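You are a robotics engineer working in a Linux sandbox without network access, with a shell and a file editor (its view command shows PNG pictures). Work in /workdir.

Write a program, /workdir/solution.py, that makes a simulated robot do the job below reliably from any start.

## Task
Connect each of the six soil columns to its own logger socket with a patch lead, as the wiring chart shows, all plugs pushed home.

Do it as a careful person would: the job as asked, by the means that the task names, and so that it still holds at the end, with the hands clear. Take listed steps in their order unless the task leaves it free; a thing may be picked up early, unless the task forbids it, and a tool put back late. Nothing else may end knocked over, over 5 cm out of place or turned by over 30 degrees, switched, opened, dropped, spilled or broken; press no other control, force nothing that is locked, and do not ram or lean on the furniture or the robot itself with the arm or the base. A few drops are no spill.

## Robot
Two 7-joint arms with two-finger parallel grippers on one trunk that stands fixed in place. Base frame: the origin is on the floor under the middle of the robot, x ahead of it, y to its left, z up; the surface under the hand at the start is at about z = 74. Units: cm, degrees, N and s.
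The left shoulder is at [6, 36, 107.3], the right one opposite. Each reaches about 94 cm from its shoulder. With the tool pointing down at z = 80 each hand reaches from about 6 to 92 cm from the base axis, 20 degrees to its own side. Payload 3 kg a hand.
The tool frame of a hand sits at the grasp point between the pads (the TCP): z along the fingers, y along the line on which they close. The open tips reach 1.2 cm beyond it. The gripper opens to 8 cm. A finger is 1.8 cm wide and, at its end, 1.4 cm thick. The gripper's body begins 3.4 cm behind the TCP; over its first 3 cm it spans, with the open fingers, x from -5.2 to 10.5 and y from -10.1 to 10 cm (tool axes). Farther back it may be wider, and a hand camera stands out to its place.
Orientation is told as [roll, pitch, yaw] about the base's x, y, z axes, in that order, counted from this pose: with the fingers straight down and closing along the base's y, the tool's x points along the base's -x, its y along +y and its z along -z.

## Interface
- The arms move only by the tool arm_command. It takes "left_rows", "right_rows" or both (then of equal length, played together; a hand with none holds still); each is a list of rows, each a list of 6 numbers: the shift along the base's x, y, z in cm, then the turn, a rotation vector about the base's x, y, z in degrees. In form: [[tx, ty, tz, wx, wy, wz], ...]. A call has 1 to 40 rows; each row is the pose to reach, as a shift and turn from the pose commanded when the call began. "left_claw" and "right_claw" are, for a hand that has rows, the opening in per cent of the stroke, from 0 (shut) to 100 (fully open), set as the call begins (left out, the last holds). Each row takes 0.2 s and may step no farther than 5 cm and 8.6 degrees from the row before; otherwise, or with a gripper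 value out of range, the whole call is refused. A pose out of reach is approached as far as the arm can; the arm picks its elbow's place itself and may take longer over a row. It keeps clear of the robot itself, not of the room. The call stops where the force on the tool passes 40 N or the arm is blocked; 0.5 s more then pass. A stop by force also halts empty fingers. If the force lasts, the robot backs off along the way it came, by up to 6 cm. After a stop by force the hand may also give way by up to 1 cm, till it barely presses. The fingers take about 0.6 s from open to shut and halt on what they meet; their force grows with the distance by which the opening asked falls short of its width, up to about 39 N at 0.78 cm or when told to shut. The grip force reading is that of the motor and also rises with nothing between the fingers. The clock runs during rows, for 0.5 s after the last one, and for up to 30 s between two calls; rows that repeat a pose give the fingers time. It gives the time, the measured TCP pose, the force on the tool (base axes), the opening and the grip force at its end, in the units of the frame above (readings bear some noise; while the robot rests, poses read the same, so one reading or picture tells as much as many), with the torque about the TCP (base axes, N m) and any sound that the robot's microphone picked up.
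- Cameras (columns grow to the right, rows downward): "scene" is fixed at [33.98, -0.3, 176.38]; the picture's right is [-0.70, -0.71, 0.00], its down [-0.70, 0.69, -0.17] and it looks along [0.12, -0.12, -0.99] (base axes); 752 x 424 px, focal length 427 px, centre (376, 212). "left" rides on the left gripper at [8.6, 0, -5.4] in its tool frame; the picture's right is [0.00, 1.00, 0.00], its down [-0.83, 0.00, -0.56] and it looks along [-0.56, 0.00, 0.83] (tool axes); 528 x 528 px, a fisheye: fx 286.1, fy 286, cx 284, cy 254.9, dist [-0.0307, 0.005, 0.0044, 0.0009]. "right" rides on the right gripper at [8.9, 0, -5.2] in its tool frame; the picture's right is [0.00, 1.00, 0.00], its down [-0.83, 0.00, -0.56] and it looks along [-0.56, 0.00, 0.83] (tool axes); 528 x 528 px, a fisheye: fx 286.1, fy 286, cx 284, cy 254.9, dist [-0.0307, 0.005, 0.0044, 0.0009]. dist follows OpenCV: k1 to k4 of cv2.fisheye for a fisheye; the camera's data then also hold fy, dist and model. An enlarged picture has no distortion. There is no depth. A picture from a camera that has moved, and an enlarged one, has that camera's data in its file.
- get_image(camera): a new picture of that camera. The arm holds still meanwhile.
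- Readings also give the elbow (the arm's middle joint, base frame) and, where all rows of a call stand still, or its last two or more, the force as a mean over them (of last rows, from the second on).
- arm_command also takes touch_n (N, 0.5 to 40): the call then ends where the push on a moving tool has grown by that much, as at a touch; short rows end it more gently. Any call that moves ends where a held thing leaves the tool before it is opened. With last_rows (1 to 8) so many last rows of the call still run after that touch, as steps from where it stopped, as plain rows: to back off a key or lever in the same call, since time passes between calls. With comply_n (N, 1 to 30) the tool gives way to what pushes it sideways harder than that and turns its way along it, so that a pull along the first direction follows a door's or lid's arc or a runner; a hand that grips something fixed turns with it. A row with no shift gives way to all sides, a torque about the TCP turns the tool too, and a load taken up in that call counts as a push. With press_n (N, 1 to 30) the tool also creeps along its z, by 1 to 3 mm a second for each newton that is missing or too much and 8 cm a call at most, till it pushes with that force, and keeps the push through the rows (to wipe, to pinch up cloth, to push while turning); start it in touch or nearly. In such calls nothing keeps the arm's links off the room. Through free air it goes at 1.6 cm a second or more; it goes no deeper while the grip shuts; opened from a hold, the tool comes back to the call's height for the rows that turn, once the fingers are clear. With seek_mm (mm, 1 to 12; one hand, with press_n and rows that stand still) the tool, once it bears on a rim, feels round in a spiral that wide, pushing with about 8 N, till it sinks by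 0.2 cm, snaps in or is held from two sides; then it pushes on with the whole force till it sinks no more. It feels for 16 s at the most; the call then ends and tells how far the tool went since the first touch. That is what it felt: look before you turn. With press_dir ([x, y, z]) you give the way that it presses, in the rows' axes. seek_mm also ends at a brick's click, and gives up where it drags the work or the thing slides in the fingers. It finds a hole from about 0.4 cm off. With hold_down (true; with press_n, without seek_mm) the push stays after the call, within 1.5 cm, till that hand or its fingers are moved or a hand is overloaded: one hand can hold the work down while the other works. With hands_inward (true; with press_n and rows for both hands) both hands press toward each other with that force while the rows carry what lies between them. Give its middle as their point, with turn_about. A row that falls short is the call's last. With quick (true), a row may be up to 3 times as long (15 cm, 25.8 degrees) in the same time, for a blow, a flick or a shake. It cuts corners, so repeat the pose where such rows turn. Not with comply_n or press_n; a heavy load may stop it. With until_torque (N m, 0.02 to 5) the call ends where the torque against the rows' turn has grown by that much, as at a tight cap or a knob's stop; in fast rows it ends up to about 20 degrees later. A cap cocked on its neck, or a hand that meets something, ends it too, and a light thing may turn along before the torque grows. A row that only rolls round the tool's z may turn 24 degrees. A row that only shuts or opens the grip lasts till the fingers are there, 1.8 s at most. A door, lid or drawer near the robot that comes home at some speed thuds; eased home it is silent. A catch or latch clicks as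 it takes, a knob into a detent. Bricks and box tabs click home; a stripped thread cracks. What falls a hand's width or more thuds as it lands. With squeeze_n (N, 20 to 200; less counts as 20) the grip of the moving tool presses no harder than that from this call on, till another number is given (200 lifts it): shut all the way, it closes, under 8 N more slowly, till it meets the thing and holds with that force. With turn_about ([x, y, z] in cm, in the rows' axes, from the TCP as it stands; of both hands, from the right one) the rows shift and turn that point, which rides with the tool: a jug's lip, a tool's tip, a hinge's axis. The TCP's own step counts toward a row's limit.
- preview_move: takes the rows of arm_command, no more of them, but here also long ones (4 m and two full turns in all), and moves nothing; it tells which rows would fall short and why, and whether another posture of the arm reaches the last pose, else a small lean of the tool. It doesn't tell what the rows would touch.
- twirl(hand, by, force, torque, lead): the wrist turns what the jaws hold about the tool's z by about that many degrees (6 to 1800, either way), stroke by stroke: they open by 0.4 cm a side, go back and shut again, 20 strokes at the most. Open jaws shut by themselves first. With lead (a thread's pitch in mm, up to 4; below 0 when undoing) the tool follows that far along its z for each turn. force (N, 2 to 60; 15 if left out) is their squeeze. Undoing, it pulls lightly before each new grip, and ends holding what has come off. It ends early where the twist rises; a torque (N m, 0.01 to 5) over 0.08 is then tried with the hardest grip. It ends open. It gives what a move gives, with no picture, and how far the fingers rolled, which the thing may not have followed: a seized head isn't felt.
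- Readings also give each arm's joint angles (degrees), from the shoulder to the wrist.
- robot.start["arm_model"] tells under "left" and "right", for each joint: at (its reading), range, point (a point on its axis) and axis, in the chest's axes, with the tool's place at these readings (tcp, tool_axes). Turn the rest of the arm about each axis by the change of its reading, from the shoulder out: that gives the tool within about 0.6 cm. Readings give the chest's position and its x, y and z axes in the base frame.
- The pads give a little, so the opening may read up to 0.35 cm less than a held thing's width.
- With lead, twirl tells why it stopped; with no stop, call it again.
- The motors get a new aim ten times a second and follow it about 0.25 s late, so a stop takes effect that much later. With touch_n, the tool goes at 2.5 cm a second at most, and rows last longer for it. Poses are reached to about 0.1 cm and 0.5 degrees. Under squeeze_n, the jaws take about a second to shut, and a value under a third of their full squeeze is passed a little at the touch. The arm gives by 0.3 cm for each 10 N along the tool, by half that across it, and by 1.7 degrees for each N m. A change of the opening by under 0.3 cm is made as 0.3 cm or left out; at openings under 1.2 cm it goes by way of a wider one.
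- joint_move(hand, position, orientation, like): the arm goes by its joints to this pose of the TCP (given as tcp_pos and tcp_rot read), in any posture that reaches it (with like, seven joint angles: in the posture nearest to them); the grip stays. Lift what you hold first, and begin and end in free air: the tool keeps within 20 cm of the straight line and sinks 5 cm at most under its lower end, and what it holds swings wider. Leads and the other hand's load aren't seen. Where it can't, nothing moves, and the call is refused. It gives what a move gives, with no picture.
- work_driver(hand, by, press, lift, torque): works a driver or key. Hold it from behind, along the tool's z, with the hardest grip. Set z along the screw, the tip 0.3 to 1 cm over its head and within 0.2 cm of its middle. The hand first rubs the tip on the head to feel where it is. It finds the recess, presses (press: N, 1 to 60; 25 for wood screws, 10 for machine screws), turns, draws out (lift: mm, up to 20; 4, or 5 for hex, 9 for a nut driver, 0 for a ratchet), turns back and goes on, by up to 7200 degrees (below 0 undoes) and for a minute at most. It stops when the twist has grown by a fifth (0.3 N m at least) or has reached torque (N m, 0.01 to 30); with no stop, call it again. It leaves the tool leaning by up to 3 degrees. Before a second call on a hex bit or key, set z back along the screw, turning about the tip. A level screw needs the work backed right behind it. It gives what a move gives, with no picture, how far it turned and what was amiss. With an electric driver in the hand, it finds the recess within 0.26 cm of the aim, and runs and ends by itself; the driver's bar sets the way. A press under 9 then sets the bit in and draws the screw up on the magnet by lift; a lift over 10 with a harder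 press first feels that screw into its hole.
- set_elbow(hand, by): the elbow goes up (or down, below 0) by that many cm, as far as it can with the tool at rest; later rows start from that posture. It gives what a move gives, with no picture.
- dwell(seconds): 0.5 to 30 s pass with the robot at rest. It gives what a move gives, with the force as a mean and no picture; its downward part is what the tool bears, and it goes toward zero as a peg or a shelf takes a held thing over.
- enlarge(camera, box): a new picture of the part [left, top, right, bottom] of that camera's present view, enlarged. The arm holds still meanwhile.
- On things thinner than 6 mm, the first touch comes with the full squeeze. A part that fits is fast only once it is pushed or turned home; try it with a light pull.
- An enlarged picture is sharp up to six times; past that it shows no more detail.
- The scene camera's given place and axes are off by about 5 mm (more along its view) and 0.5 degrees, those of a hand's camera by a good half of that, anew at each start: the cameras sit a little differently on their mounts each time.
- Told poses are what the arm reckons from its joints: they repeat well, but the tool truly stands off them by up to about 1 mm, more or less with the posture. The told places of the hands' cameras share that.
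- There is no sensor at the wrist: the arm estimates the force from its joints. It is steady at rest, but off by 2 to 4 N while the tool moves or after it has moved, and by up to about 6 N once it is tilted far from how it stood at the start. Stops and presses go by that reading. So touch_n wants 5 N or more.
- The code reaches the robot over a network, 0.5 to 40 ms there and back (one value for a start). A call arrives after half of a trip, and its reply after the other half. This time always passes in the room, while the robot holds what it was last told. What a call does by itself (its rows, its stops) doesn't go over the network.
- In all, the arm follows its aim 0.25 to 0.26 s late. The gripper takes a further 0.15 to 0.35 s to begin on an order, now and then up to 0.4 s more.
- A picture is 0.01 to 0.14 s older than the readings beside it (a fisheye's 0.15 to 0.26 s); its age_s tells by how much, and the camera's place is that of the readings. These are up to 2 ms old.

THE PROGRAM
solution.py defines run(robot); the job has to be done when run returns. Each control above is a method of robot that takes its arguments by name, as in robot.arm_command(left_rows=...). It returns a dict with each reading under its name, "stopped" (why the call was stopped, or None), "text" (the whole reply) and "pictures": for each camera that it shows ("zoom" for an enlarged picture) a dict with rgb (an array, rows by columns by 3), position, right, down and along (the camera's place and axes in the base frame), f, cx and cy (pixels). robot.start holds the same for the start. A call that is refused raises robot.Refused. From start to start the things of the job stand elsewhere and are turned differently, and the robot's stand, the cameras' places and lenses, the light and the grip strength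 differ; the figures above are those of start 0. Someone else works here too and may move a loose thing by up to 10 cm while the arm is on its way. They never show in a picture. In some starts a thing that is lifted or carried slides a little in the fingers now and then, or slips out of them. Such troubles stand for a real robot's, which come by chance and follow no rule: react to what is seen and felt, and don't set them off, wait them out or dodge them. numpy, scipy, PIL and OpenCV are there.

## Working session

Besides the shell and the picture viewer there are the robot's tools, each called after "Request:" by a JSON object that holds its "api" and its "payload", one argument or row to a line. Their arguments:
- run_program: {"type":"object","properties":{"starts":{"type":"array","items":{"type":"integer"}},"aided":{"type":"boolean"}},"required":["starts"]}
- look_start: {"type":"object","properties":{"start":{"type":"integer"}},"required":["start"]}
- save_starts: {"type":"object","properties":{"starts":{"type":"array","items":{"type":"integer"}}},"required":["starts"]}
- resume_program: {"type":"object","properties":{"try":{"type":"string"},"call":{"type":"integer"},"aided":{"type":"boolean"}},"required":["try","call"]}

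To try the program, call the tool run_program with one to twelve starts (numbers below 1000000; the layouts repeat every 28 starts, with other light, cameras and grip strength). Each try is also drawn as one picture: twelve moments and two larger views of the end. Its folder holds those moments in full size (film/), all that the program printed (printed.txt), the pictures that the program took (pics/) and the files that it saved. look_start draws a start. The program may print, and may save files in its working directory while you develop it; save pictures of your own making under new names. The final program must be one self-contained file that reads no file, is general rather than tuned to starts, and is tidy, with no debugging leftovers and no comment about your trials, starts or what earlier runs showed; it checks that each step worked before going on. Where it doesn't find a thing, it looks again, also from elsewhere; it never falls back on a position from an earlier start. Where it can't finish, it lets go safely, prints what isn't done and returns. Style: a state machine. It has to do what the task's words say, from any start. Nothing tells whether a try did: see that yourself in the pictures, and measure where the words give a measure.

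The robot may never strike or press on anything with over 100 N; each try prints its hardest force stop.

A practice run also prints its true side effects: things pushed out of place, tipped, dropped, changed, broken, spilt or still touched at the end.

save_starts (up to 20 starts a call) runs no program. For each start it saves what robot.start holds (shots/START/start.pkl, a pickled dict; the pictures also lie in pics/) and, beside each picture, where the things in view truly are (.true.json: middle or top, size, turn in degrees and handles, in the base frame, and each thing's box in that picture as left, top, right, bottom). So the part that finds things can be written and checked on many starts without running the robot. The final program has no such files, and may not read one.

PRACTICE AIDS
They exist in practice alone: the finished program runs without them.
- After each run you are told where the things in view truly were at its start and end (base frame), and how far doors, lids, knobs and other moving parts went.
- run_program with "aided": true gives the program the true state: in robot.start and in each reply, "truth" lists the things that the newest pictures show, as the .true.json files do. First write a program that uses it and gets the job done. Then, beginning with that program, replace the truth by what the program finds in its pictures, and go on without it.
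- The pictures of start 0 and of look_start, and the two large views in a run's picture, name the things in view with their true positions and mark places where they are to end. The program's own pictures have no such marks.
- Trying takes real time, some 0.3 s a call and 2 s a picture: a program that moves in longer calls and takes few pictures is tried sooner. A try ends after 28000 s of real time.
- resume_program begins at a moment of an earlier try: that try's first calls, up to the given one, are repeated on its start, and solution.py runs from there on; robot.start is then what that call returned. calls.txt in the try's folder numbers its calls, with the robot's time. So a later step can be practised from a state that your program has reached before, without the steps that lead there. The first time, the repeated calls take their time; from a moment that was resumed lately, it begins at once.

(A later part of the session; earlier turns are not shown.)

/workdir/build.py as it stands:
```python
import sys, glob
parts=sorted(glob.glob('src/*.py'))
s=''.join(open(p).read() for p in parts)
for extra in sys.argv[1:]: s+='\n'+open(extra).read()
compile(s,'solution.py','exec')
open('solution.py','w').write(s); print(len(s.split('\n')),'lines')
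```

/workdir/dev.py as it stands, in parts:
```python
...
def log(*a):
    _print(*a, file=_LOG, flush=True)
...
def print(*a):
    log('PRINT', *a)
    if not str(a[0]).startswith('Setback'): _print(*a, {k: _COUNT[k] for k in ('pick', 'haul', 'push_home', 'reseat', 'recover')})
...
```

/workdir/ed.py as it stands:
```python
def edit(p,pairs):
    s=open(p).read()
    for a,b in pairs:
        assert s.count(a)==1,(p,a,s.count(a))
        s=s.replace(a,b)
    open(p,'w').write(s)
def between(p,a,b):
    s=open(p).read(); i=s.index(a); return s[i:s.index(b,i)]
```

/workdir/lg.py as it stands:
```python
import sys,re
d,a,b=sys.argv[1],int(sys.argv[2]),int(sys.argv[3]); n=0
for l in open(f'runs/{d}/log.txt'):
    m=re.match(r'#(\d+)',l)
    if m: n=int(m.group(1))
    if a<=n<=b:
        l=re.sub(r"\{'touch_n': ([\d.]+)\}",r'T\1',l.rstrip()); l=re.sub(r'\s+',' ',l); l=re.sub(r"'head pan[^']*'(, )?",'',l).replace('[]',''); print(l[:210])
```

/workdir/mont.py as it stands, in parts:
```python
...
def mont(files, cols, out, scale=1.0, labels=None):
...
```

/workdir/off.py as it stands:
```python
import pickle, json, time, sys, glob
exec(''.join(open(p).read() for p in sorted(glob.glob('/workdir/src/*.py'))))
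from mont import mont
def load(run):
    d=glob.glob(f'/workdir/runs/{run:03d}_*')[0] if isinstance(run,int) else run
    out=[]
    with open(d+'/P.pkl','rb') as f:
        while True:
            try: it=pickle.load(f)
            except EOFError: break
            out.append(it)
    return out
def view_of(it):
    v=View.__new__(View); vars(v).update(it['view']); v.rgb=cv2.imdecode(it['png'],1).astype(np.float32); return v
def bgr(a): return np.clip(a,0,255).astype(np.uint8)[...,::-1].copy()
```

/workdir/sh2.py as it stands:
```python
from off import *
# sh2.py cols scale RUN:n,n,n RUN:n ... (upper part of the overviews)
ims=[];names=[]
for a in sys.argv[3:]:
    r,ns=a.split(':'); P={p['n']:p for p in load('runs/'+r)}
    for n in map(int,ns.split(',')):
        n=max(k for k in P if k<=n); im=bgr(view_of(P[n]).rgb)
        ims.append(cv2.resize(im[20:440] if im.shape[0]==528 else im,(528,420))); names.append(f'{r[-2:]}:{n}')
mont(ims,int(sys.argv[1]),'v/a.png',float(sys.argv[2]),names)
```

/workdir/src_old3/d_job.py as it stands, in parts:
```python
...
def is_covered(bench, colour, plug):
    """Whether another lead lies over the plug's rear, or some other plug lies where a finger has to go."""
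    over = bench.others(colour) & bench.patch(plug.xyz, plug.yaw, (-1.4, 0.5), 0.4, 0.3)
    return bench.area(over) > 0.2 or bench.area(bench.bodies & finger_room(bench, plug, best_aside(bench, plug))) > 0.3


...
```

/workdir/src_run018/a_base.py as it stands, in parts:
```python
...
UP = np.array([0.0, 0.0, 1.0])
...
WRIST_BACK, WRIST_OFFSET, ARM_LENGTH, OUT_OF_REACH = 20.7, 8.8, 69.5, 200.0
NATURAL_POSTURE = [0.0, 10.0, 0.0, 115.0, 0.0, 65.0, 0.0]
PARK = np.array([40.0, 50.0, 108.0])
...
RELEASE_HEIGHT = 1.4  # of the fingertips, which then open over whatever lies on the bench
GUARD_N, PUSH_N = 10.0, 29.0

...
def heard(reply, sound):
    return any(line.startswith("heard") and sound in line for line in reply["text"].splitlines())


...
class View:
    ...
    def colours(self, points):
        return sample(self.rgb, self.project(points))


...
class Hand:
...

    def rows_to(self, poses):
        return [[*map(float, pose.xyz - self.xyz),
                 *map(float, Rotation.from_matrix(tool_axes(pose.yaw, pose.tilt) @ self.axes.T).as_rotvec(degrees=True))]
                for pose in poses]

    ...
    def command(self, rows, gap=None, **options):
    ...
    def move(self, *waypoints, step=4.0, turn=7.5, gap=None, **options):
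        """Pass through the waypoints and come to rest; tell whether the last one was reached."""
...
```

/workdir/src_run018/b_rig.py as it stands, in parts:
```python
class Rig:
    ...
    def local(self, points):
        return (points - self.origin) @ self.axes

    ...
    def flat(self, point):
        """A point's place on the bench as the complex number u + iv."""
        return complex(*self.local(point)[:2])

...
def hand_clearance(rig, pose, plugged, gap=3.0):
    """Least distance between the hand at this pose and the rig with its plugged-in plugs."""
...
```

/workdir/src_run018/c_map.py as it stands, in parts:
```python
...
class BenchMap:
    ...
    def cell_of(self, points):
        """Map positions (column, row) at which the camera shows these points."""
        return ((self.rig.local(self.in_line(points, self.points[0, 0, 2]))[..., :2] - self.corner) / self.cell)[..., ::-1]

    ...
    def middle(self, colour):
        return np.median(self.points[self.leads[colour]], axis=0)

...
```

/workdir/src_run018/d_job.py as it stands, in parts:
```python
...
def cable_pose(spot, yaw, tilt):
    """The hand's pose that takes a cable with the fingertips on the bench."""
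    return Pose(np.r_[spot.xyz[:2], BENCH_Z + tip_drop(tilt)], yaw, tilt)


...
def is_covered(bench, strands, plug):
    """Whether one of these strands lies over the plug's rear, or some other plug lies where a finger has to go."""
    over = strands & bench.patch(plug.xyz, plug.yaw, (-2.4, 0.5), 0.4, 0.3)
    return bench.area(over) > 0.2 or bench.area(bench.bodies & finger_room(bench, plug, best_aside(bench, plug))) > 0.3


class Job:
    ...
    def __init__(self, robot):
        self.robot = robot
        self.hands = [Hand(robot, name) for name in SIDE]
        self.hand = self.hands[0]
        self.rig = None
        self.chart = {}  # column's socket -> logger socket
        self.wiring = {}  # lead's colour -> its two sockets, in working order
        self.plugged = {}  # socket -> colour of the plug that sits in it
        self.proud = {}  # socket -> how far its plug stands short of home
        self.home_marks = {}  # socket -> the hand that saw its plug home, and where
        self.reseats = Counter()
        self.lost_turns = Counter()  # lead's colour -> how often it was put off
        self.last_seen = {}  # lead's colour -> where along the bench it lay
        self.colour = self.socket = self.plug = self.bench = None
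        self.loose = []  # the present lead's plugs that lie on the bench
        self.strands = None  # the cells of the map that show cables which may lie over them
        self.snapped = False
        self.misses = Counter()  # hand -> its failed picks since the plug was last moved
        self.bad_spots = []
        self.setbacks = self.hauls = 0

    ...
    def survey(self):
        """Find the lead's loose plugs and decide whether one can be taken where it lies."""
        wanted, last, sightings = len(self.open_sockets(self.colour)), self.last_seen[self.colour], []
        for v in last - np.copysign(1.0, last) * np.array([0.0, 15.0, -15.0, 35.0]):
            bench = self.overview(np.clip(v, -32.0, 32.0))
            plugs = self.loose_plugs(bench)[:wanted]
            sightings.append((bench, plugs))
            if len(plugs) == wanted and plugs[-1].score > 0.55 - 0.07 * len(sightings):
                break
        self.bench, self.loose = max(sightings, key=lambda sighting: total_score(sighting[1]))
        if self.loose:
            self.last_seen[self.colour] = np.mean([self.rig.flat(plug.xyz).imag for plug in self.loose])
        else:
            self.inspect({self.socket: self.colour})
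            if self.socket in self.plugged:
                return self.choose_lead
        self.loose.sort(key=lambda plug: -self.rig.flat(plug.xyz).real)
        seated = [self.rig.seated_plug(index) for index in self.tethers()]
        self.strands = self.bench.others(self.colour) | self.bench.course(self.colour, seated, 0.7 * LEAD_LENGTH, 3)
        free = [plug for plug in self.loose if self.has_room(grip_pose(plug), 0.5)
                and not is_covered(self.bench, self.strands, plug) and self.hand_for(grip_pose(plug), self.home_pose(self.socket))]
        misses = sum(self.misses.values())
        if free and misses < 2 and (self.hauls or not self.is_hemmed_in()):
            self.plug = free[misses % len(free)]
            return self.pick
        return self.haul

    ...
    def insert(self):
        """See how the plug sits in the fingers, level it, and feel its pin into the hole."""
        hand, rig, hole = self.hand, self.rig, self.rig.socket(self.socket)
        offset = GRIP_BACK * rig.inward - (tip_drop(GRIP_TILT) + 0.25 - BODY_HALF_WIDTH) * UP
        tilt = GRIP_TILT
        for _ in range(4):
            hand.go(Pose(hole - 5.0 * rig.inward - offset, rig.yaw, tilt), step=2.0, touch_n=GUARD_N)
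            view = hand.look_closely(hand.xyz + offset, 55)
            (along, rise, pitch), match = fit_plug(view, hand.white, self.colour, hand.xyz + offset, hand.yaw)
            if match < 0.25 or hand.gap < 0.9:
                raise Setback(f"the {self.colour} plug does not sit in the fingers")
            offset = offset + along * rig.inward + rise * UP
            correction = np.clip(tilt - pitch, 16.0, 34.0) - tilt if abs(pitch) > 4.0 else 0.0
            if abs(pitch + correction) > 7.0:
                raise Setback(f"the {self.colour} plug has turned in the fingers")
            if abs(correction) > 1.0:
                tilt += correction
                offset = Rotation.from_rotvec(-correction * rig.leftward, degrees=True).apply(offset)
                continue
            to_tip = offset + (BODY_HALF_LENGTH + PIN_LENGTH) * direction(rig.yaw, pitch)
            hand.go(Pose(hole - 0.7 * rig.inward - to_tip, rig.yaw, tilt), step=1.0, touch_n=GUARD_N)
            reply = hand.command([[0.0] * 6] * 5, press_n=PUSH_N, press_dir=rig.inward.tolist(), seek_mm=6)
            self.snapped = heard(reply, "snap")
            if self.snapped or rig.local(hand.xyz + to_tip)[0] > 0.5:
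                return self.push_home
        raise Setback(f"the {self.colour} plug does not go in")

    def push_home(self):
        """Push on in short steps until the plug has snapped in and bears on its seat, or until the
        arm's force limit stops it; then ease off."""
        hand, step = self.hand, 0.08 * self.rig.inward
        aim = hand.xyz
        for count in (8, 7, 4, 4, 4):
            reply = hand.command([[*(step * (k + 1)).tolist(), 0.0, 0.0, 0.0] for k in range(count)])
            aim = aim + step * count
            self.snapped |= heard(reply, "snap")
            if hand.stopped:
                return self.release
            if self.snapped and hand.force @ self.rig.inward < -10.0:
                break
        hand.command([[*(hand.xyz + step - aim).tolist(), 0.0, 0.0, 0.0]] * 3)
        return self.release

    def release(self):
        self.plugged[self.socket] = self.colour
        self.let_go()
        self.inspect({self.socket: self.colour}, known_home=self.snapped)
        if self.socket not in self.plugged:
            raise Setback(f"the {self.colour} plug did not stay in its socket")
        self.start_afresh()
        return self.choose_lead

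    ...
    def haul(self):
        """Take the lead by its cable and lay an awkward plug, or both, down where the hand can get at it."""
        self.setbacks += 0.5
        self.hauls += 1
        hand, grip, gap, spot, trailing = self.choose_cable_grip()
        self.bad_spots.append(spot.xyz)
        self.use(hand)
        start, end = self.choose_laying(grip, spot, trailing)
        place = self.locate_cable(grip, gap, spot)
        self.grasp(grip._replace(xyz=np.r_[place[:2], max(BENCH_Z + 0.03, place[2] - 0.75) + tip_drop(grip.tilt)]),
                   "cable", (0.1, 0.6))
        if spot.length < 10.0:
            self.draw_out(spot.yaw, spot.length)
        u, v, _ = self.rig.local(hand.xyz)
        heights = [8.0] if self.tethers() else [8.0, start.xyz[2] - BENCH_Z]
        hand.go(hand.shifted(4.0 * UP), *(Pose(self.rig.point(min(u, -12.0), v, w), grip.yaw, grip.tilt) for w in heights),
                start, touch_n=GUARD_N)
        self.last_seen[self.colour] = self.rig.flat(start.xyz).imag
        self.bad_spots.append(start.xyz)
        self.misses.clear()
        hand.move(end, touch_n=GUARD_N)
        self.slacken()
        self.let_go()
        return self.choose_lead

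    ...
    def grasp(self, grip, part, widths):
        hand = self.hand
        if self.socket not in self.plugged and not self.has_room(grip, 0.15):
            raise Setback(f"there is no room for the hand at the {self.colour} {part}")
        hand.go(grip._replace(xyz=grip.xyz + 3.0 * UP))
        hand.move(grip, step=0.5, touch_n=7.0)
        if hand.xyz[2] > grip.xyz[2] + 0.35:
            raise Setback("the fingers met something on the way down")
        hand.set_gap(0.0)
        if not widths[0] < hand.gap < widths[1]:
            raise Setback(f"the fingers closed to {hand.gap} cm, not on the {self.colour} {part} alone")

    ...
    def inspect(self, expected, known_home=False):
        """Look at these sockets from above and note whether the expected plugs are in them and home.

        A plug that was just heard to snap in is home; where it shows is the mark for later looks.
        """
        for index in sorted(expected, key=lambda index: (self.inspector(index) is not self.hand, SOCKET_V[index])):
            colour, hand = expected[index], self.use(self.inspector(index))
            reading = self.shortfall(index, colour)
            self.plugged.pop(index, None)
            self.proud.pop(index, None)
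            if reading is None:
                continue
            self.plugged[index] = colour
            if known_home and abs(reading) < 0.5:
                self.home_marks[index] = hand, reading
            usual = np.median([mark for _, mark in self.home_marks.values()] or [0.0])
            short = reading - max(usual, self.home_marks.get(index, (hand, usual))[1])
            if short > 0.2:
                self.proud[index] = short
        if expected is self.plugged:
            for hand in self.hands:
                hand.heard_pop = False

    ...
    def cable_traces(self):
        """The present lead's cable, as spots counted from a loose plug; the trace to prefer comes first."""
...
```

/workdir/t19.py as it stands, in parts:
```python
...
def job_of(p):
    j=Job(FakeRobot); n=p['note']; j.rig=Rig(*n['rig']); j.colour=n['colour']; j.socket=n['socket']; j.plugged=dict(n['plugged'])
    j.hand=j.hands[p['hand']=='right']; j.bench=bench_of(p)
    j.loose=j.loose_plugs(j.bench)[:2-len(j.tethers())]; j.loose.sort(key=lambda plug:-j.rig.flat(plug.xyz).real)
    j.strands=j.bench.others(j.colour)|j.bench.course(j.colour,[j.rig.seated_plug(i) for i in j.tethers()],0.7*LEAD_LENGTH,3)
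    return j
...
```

```bash
cd /workdir && python3 lg.py 018_start74 294 301 | cut -c1-190; echo; python3 lg.py 018_start68 286 293 | cut -c1-190; python3 sh2.py 3 1.0 018_start74:214,222,233 018_start68:143 018_start75:269 018_start77:211
```

```text
#294 t773 l locate_cable<haul n14 gap>1.4 -> [44.92 36.89 83.18] y7.0 t-0.1 F [-0.2 -0.1 0.6] gap 1.39
#295 pic l close_map<locate_cable<haul
#296 t775 l locate_cable<haul n10 gap>1.4 -> [45.55 32.43 83.15] y7.0 t-0.1 F [-0.5 -1. -0.8] gap 1.39
#297 pic l close_map<locate_cable<haul
 locate_cable [45.47, 32.56, 74.35]
#298 t777 l grasp<haul n4 -> [45.38 32.55 78.22] y7.0 t0.3 F [-0.3 -1.2 -0.9] gap 1.39
#299 t779 l grasp<haul n9 T7.0 -> [45.53 32.54 75.25] y7.0 t-0.1 F [-1. 0.4 0.7] gap 1.39 stopped in row 9 (left hand): the force on the tool passed its limit a
#300 t781 l set_gap<grasp<haul n6 gap>0.0 -> [45.53 32.54 75.25] y7.0 t-0.1 F [-1. 0.3 0.9] gap 0.2
#301 t806 l haul n18 T10.0 -> [ 49.75 2.88 103.96] y5.6 t-0.2 F [-2.1 0.5 -0.6] gap 0.2

#286 t756 r locate_cable<haul n13 gap>1.4 -> [ 57.84 -44.33 83.21] y-8.9 t0.3 F [-0.1 0.3 -0.8] gap 1.42
#287 pic r close_map<locate_cable<haul
#288 t759 r locate_cable<haul n10 gap>1.4 -> [ 58.59 -39.84 83.13] y-9.3 t-0.1 F [-0.2 -0.3 0.7] gap 1.42
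#289 pic r close_map<locate_cable<haul
 locate_cable [58.64, -40.1, 74.2]
#290 t761 r grasp<haul n4 -> [ 58.63 -40.05 78.21] y-8.8 t0.1 F [0.4 1.5 0.9] gap 1.42
#291 t763 r grasp<haul n9 T7.0 -> [ 58.64 -40.15 75.27] y-9.4 t-0.3 F [-0.4 0.7 -0.8] gap 1.42 stopped in row 9 (right hand): the force on the tool passed its limit
#292 t765 r set_gap<grasp<haul n6 gap>0.0 -> [ 58.64 -40.15 75.27] y-9.4 t-0.3 F [-0.4 0.9 -1. ] gap 0.26
#293 t790 r haul n19 T10.0 -> [ 49.56 -8.24 103.99] y29.5 t0.3 F [ 0.2 -0.6 -0.1] gap 0.26
```

View /workdir/v/a.png

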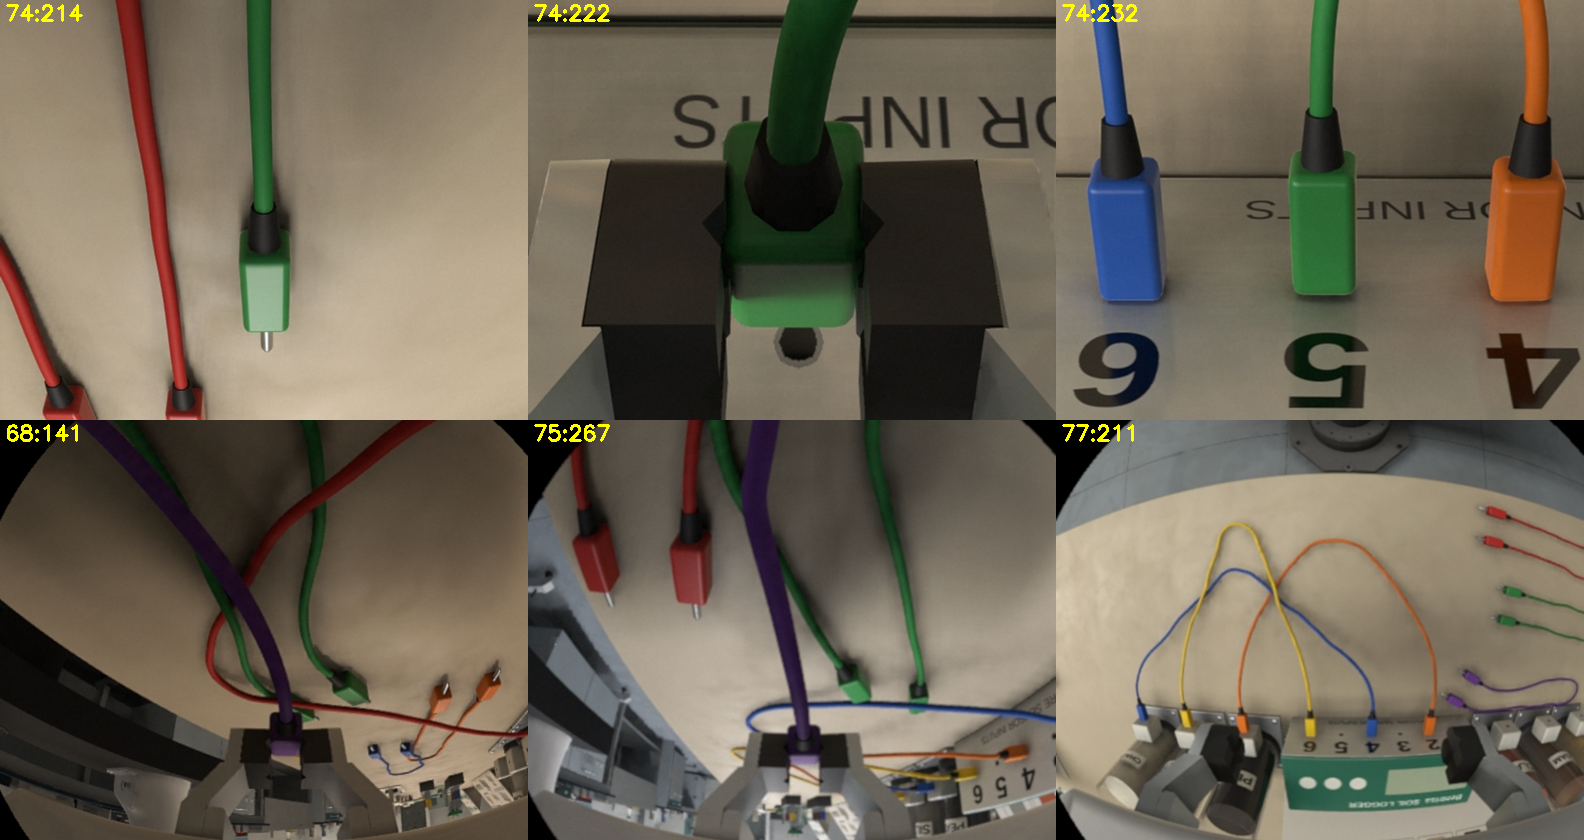

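```bash
cd /workdir && python3 lg.py 018_start77 209 232 | cut -c1-170; cat > t37.py <<'E'
from t19 import *
P={p['n']:p for p in load('runs/018_start77')}
ims=[]
for n in (211,221,228):
    j=job_of(P[n]); b=j.bench; im=bgr(b.view.colours(b.points)*1.2)
    for sp in j.cable_traces():
        print(n,len(sp),[(round(s.length),np.round(j.rig.local(s.xyz)[:2]).tolist(),round(hand_clearance(j.rig,cable_pose(s,j.rig.yaw,18.0),j.plugged),1)) for s in sp[30:50:3]])
        for s in sp: cv2.circle(im,tuple(np.round(b.cell_of(s.xyz)).astype(int).tolist()),1,(255,255,255),-1)
    o=np.zeros((334,721,3),np.uint8); o[:im.shape[0],:im.shape[1]]=im; ims.append(o[::-1,::-1].copy())
mont(ims,2,'v/a.png',1.0)
E
python3 t37.py
```

```text
#209 pic l overview<survey
 loose_plugs (([71.1, 15.08, 74.6], -118.00, 0.53, 0.00), ([74.71, 13.09, 74.6], -116.00, 0.43, 0.00))
#210 t544 l retire<overview<survey n8 -> [ 63. -2.58 100.03] y0.1 t-14.9 F [ 0. -0.9 0.5] gap 7.99
#211 pic l overview<survey
 loose_plugs (([71.2, 15.18, 74.6], -122.00, 0.54, 0.00), ([74.71, 13.19, 74.6], -122.00, 0.50, 0.00))
== haul purple socket 8 plug ([-27.3, -2.13, 0.6], 89.00, 0.85)
 is_hemmed_in True
!! SETBACK there is no place to take the purple cable
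PRINT Setback: there is no place to take the purple cable
== recover purple socket 8 plug ([-27.3, -2.13, 0.6], 89.00, 0.85)
#212 pic l snagged_finger<let_go<recover
 snagged_finger 0
== survey purple socket 8 plug ([-27.3, -2.13, 0.6], 89.00, 0.85)
#213 t548 l retire<overview<survey n9 -> [ 62.85 14.1 100.01] y0.0 t-15.0 F [ 1.1 -0.6 -0.6] gap 7.99
#214 pic l overview<survey
 loose_plugs (([71.1, 15.08, 74.6], -116.00, 0.47, 0.00), ([74.61, 13.19, 74.6], -121.00, 0.45, 0.00))
#215 t551 l retire<overview<survey n8 -> [62.96 -0.89 99.95] y0.2 t-15.0 F [ 0.5 -0.1 0.3] gap 7.99
#216 pic l overview<survey
 loose_plugs (([71.2, 15.18, 74.6], -122.00, 0.62, 0.00), ([74.81, 13.29, 74.6], -123.00, 0.47, 0.00))
== haul purple socket 8 plug ([-27.3, -2.13, 0.6], 89.00, 0.85)
 is_hemmed_in True
!! SETBACK there is no place to take the purple cable
PRINT Setback: there is no place to take the purple cable
== recover purple socket 8 plug ([-27.3, -2.13, 0.6], 89.00, 0.85)
#217 pic l snagged_finger<let_go<recover
 snagged_finger 0
== survey purple socket 8 plug ([-27.3, -2.13, 0.6], 89.00, 0.85)
#218 t555 l retire<overview<survey n8 -> [ 62.95 14.21 100.03] y0.2 t-15.0 F [0.9 0. 0.3] gap 7.99
#219 pic l overview<survey
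 loose_plugs (([71.2, 15.03, 74.6], -116.00, 0.48, 0.00), ([74.71, 13.14, 74.6], -116.00, 0.44, 0.00))
#220 t558 l retire<overview<survey n8 -> [62.92 -0.78 99.96] y0.2 t-15.2 F [ 0.6 0.5 -0.2] gap 7.99
#221 pic l overview<survey
 loose_plugs (([71.2, 15.13, 74.6], -121.00, 0.55, 0.00), ([74.71, 13.14, 74.6], -123.00, 0.47, 0.00))
== haul purple socket 8 plug ([-27.3, -2.13, 0.6], 89.00, 0.85)
 is_hemmed_in True
!! SETBACK there is no place to take the purple cable
PRINT Setback: there is no place to take the purple cable
== recover purple socket 8 plug ([-27.3, -2.13, 0.6], 89.00, 0.85)
#222 pic l snagged_finger<let_go<recover
 snagged_finger 0
== survey purple socket 8 plug ([-27.3, -2.13, 0.6], 89.00, 0.85)
#223 t562 l retire<overview<survey n8 -> [ 62.99 14.08 100.06] y0.2 t-15.1 F [ 1.5 -1.1 0.3] gap 7.99
#224 pic l overview<survey
 loose_plugs (([71.1, 15.13, 74.6], -116.00, 0.51, 0.00), ([74.71, 13.14, 74.6], -116.00, 0.44, 0.00))
#225 t565 l retire<overview<survey n8 -> [ 62.95 -0.86 100.01] y0.5 t-15.0 F [ 0.9 1. -0.3] gap 7.99
#226 pic l overview<survey
 loose_plugs (([74.61, 13.04, 74.6], 53.00, 0.44, 0.00))
#227 t569 l retire<overview<survey n12 -> [62.82 29.1 99.97] y0.3 t-14.6 F [ 0.5 0.4 -0.1] gap 7.99
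#228 pic l overview<survey
 loose_plugs (([71.1, 15.03, 74.6], -110.00, 0.61, 0.00), ([74.51, 13.14, 74.6], -120.00, 0.58, 0.00))
== haul purple socket 8 plug ([-27.3, -2.13, 0.6], 89.00, 0.85)
 is_hemmed_in True
 choose_cable_grip (left, ([74.65, 39.22, 75.4], -4.29, 18.00), 1.40, ([74.65, 39.22, 74.6], -4.29, 27.50), -94.20)
 choose_laying (([55.93, 6.86, 104.0], 0.14, 18.00), ([55.83, 32.86, 76.8], 0.14, 18.00))
#229 t573 l locate_cable<haul n11 gap>1.4 -> [74.37 34.76 83.38] y-4.4 t17.8 F [-2.2 0.5 0.1] gap 1.44
#230 pic l close_map<locate_cable<haul
#231 t576 l locate_cable<haul n10 gap>1.4 -> [74.6 39.2 83.4] y-4.4 t17.8 F [-2.6 0. -0.1] gap 1.44
#232 pic l close_map<locate_cable<haul
 locate_cable [74.88, 39.39, 74.2]
211 31 [(20, [-0.0, 30.0], -0.9)]
211 28 []
221 35 [(20, [-0.0, 30.0], -1.0), (22, [0.0, 32.0], -1.3)]
221 31 [(20, [-5.0, 32.0], 1.7)]
228 80 [(20, [-0.0, 30.0], -1.1), (22, [-0.0, 32.0], -1.1), (24, [-0.0, 34.0], -1.1), (26, [-1.0, 35.0], -0.6), (28, [-2.0, 36.0], 0.8), (29, [-4.0, 36.0], 1.2), (31, [-4.0, 34.0], 1.5)]
228 80 [(20, [-5.0, 32.0], 1.8), (22, [-5.0, 34.0], 1.6), (24, [-4.0, 35.0], 1.2), (26, [-3.0, 36.0], 0.8), (28, [-1.0, 36.0], -0.2), (29, [-0.0, 34.0], -1.0), (31, [-0.0, 32.0], -1.2)]
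```

View /workdir/v/a.png

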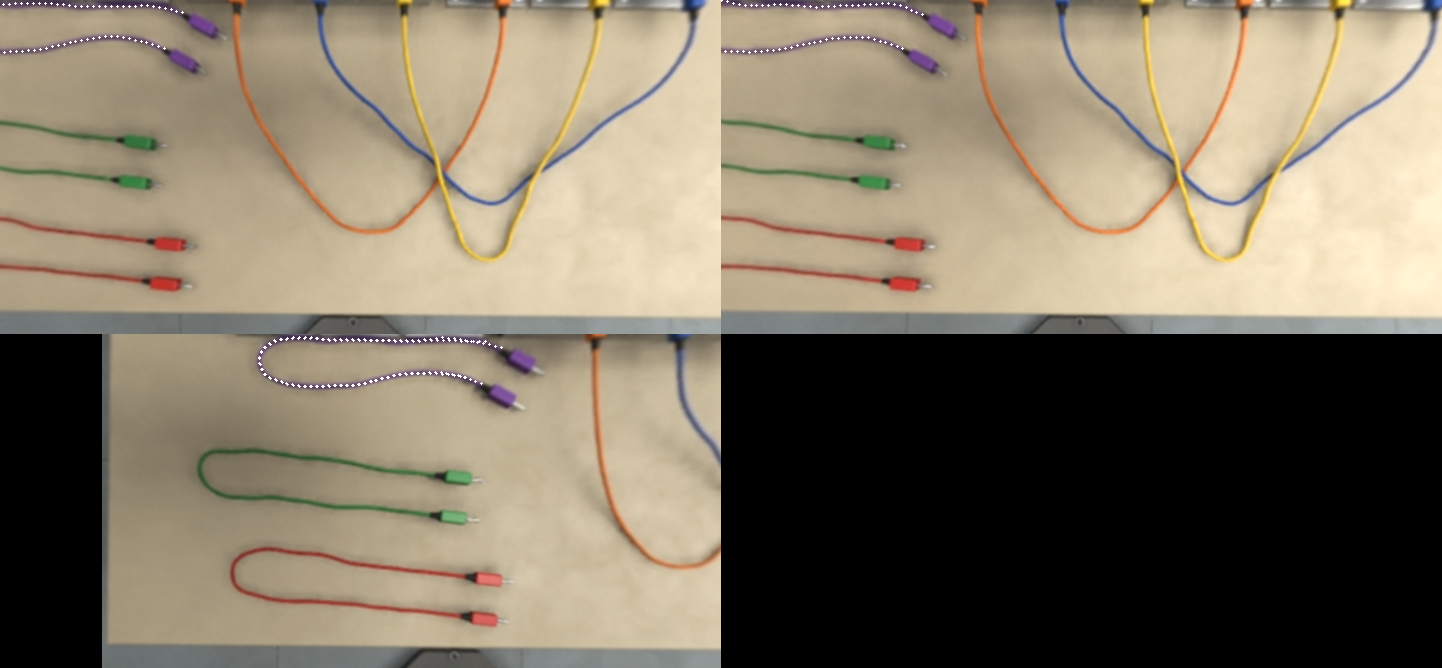

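```bash
cd /workdir && python3 sh2.py 3 1.0 018_start68:80,96,118,134,250,264,285,299,315
```

```text
(no output)
```

View /workdir/v/a.png

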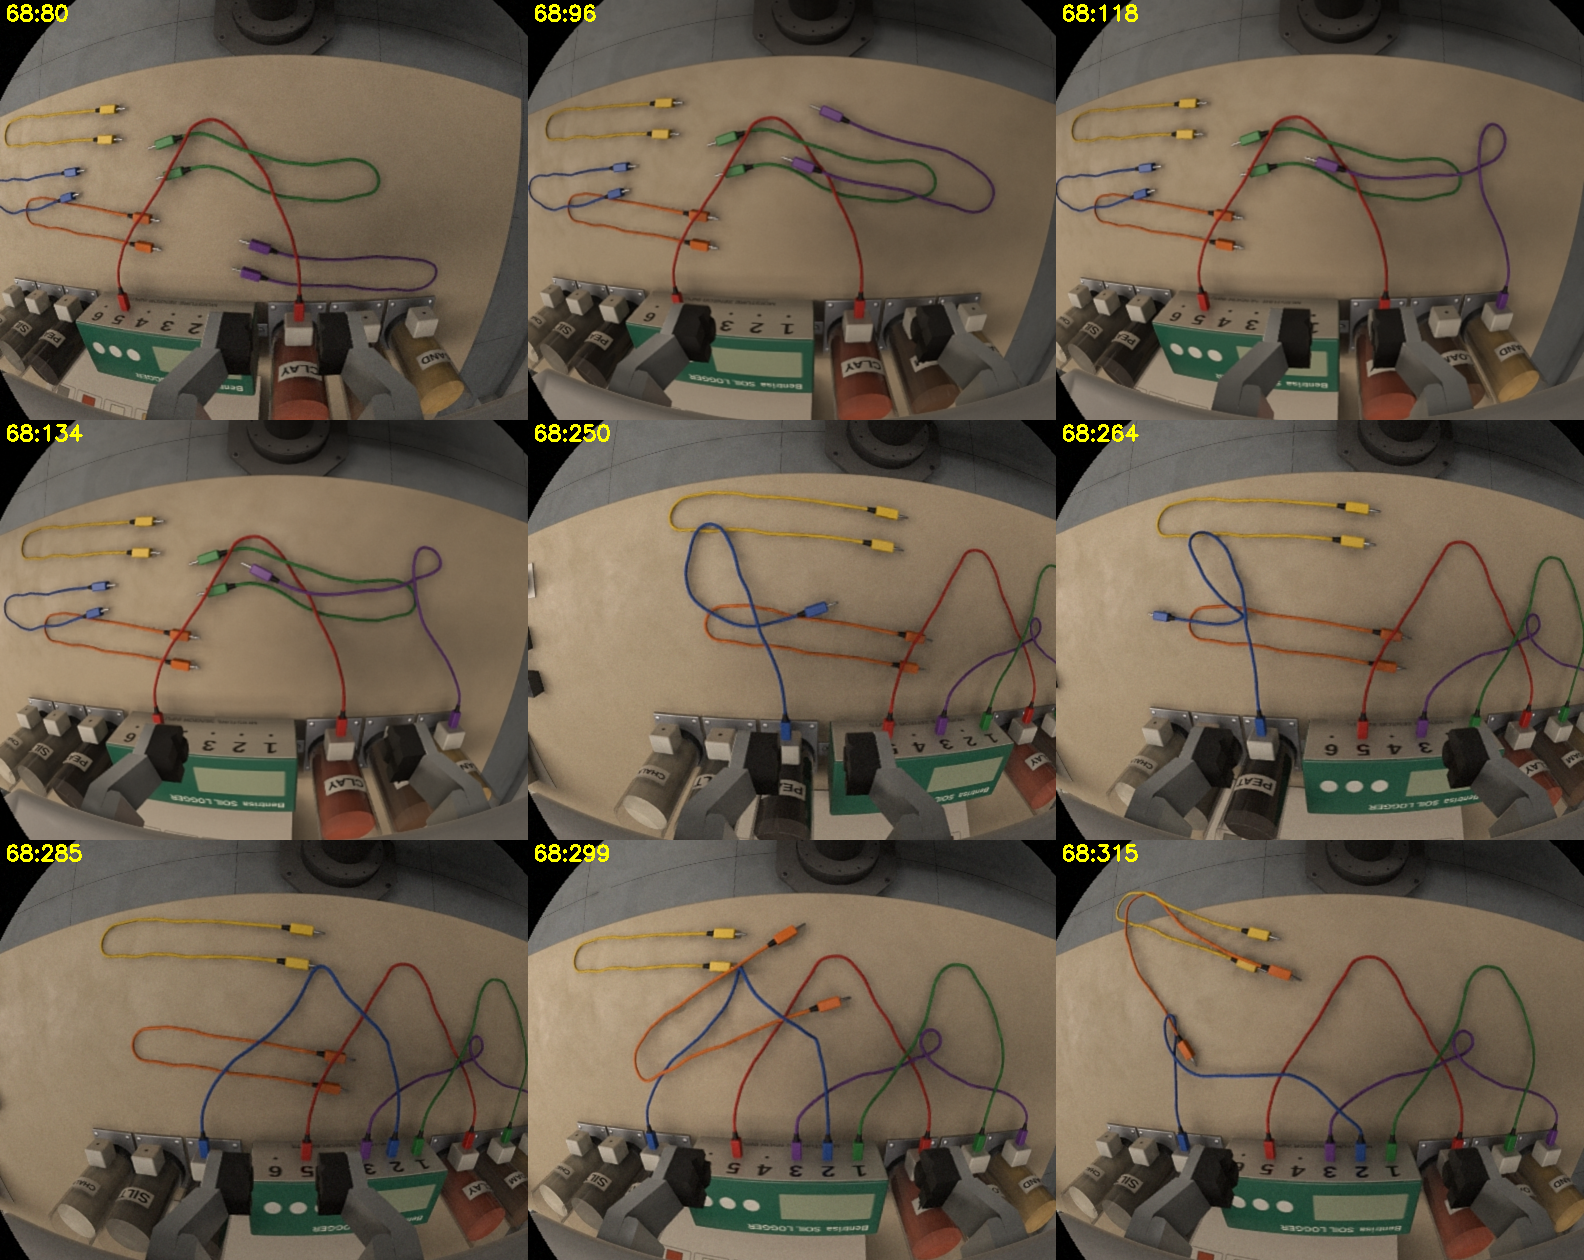

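```bash
cd /workdir && cat > t38.py <<'E'
import re,glob,numpy as np
rows=[]
for d in sorted(glob.glob('runs/01[678]_*')):
    try: L=[l for l in open(d+'/log.txt') if l.startswith('#')]
    except: continue
    def parse(l):
        m=re.search(r'-> \[([^\]]*)\].* F \[([^\]]*)\]',l); return np.array(m.group(1).split(),float),np.array(m.group(2).split(),float)
    for a,b in zip(L,L[1:]):
        if 'push_home n8' in b and 'insert n5' in a and 'SNAP' in a:
            (p0,f0),(p1,f1)=parse(a),parse(b); side=1 if ' l push' in b else -1
            rows.append(np.r_[p0,side,np.array([.64,0,0])-(p1-p0),f0-f1])
R=np.array(rows); print(len(R))
r=R[:,:3]-np.c_[np.full(len(R),6),36*R[:,3],np.full(len(R),107.3)]; r/=np.linalg.norm(r,axis=1,keepdims=True)
D,F=R[:,4:7],R[:,7:]
rad=(D*r).sum(1,keepdims=True)*r
A=np.c_[rad.ravel(),(D-rad).ravel()]; k=np.linalg.lstsq(A,F.ravel(),rcond=None)[0]; print(k)
E=F-(A@k).reshape(-1,3)
for lo,hi in((60,67),(67,72),(72,80)):
    m=(R[:,0]>lo)&(R[:,0]<hi); print(lo,m.sum(),F[m].mean(0).round(1),E[m].mean(0).round(1),E[m].std(0).round(1),np.abs(F[m,1]).mean().round(1),F[m,0].max())
E
python3 t38.py
```

```text
365
[38.68979883 16.78338048]
60 71 [20.4 -0.7 -4.6] [-0.2 -0.2  0.2] [1.9 1.1 1.3] 3.0 25.900000000000002
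67 175 [21.  -0.6 -4.8] [ 0.  -0.2 -0.2] [2.2 1.  1.2] 3.3 26.099999999999998
72 119 [21.5  0.  -4.9] [ 0.1 -0.  -0.5] [2.3 1.1 1.2] 3.2 26.3
```

```bash
cd /workdir && python3 - <<'E'
from ed import edit,between
edit('src/a_base.py',[
('''NATURAL_POSTURE =''','''STIFFNESS_ALONG, STIFFNESS_ACROSS = 39.0, 17.0  # N/cm, with respect to the line from the shoulder to the tool
NATURAL_POSTURE ='''),
('''GUARD_N, PUSH_N = 10.0, 29.0''','''GUARD_N, SEEK_N, SEATED_N = 10.0, 29.0, 15.0
PUSHES_N = (23.0, 26.0, 29.0, 32.0, 35.0)'''),
('''    def rows_to(self, poses):''','''    def give(self, force):
        """How far the arm's aim has to lie beyond the tool for the tool to push with this force."""
        line = (self.xyz - self.shoulder) / np.linalg.norm(self.xyz - self.shoulder)
        along = (force @ line) * line
        return along / STIFFNESS_ALONG + (force - along) / STIFFNESS_ACROSS

    def rows_to(self, poses):'''),
])
old=between('src/d_job.py','    def push_home(self):','    def release(self):')
edit('src/d_job.py',[(old,'''    def push_home(self):
        """Push harder and harder until the plug has snapped in and bears on its seat; then ease off.

        The aim allows for the arm's uneven give, which would else load the pin sideways and jam it.
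        """
        hand, inward = self.hand, self.rig.inward
        start = aim = hand.xyz
        for push in PUSHES_N:
            goal = hand.xyz + hand.give(push * inward)
            reply = hand.command([[*(share * (goal - aim)).tolist(), 0.0, 0.0, 0.0] for share in np.linspace(0.125, 1.0, 8)])
            aim = hand.xyz if hand.stopped else goal
            self.snapped |= heard(reply, "snap")
            self.seated = self.snapped and hand.force @ inward < -SEATED_N
            if self.seated or (hand.xyz - start) @ inward < -0.5:
                break
        hand.command([[*(hand.xyz + 0.08 * inward - aim).tolist(), 0.0, 0.0, 0.0]] * 3)
        return self.release

'''),
('press_n=PUSH_N','press_n=SEEK_N'),
('known_home=self.snapped','known_home=self.seated'),
('''        self.snapped = False
        self.misses''','''        self.snapped = self.seated = False
        self.misses'''),
('''        A plug that was just heard to snap in is home; where it shows is the mark for later looks.''',
 '''        A plug that has just snapped in and borne on its seat is home; where it shows is the mark for later looks.'''),
('(-2.4, 0.5), 0.4, 0.3)','(-1.4, 0.5), 0.4, 0.3)'),
('''for v in last - np.copysign(1.0, last) * np.array([0.0, 15.0, -15.0, 35.0]):''',
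 '''for v in last + np.copysign(1.0, last) * np.array([0.0, 12.0, -15.0, -35.0]):'''),
('''        self.hauls += 1
''','''        self.hauls += 1
        if self.loose:
            self.last_seen[self.colour] = self.rig.flat(self.bench.middle(self.colour)).imag
'''),
('''        hand.move(grip, step=0.5, touch_n=7.0)
''','''        if hand.move(grip._replace(xyz=grip.xyz + 0.4 * UP), step=0.5, touch_n=7.0):
            hand.move(grip, step=0.1, touch_n=7.0)
'''),
])
E
grep -n "snapped\|seated" src/d_job.py
```

```text
66:        self.snapped = self.seated = False
214:        seated = [self.rig.seated_plug(index) for index in self.tethers()]
215:        self.strands = self.bench.others(self.colour) | self.bench.course(self.colour, seated, 0.7 * LEAD_LENGTH, 3)
277:            self.snapped = heard(reply, "snap")
278:            if self.snapped or rig.local(hand.xyz + to_tip)[0] > 0.5:
283:        """Push harder and harder until the plug has snapped in and bears on its seat; then ease off.
293:            self.snapped |= heard(reply, "snap")
294:            self.seated = self.snapped and hand.force @ inward < -SEATED_N
295:            if self.seated or (hand.xyz - start) @ inward < -0.5:
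303:        self.inspect({self.socket: self.colour}, known_home=self.seated)
312:        self.snapped = False
317:        self.grasp(grip, "seated plug", (0.95, 1.75))
404:        return grip_pose(self.rig.seated_plug(index, short))
441:        seated = [bench.cell_of(self.rig.seated_plug(index).xyz) for index in self.tethers()]
443:                if all(np.linalg.norm(bench.cell_of(plug.xyz) - cell) * bench.cell > 2.0 for cell in seated)]
505:        A plug that has just snapped in and borne on its seat is home; where it shows is the mark for later looks.
532:        hand, middle = self.hand, self.rig.seated_plug(index).xyz
548:            spots = bench.trace(self.colour, self.rig.seated_plug(index))
```

```bash
cd /workdir && python3 build.py dev.py && cp -r src src_run019
```

```text
1523 lines
```

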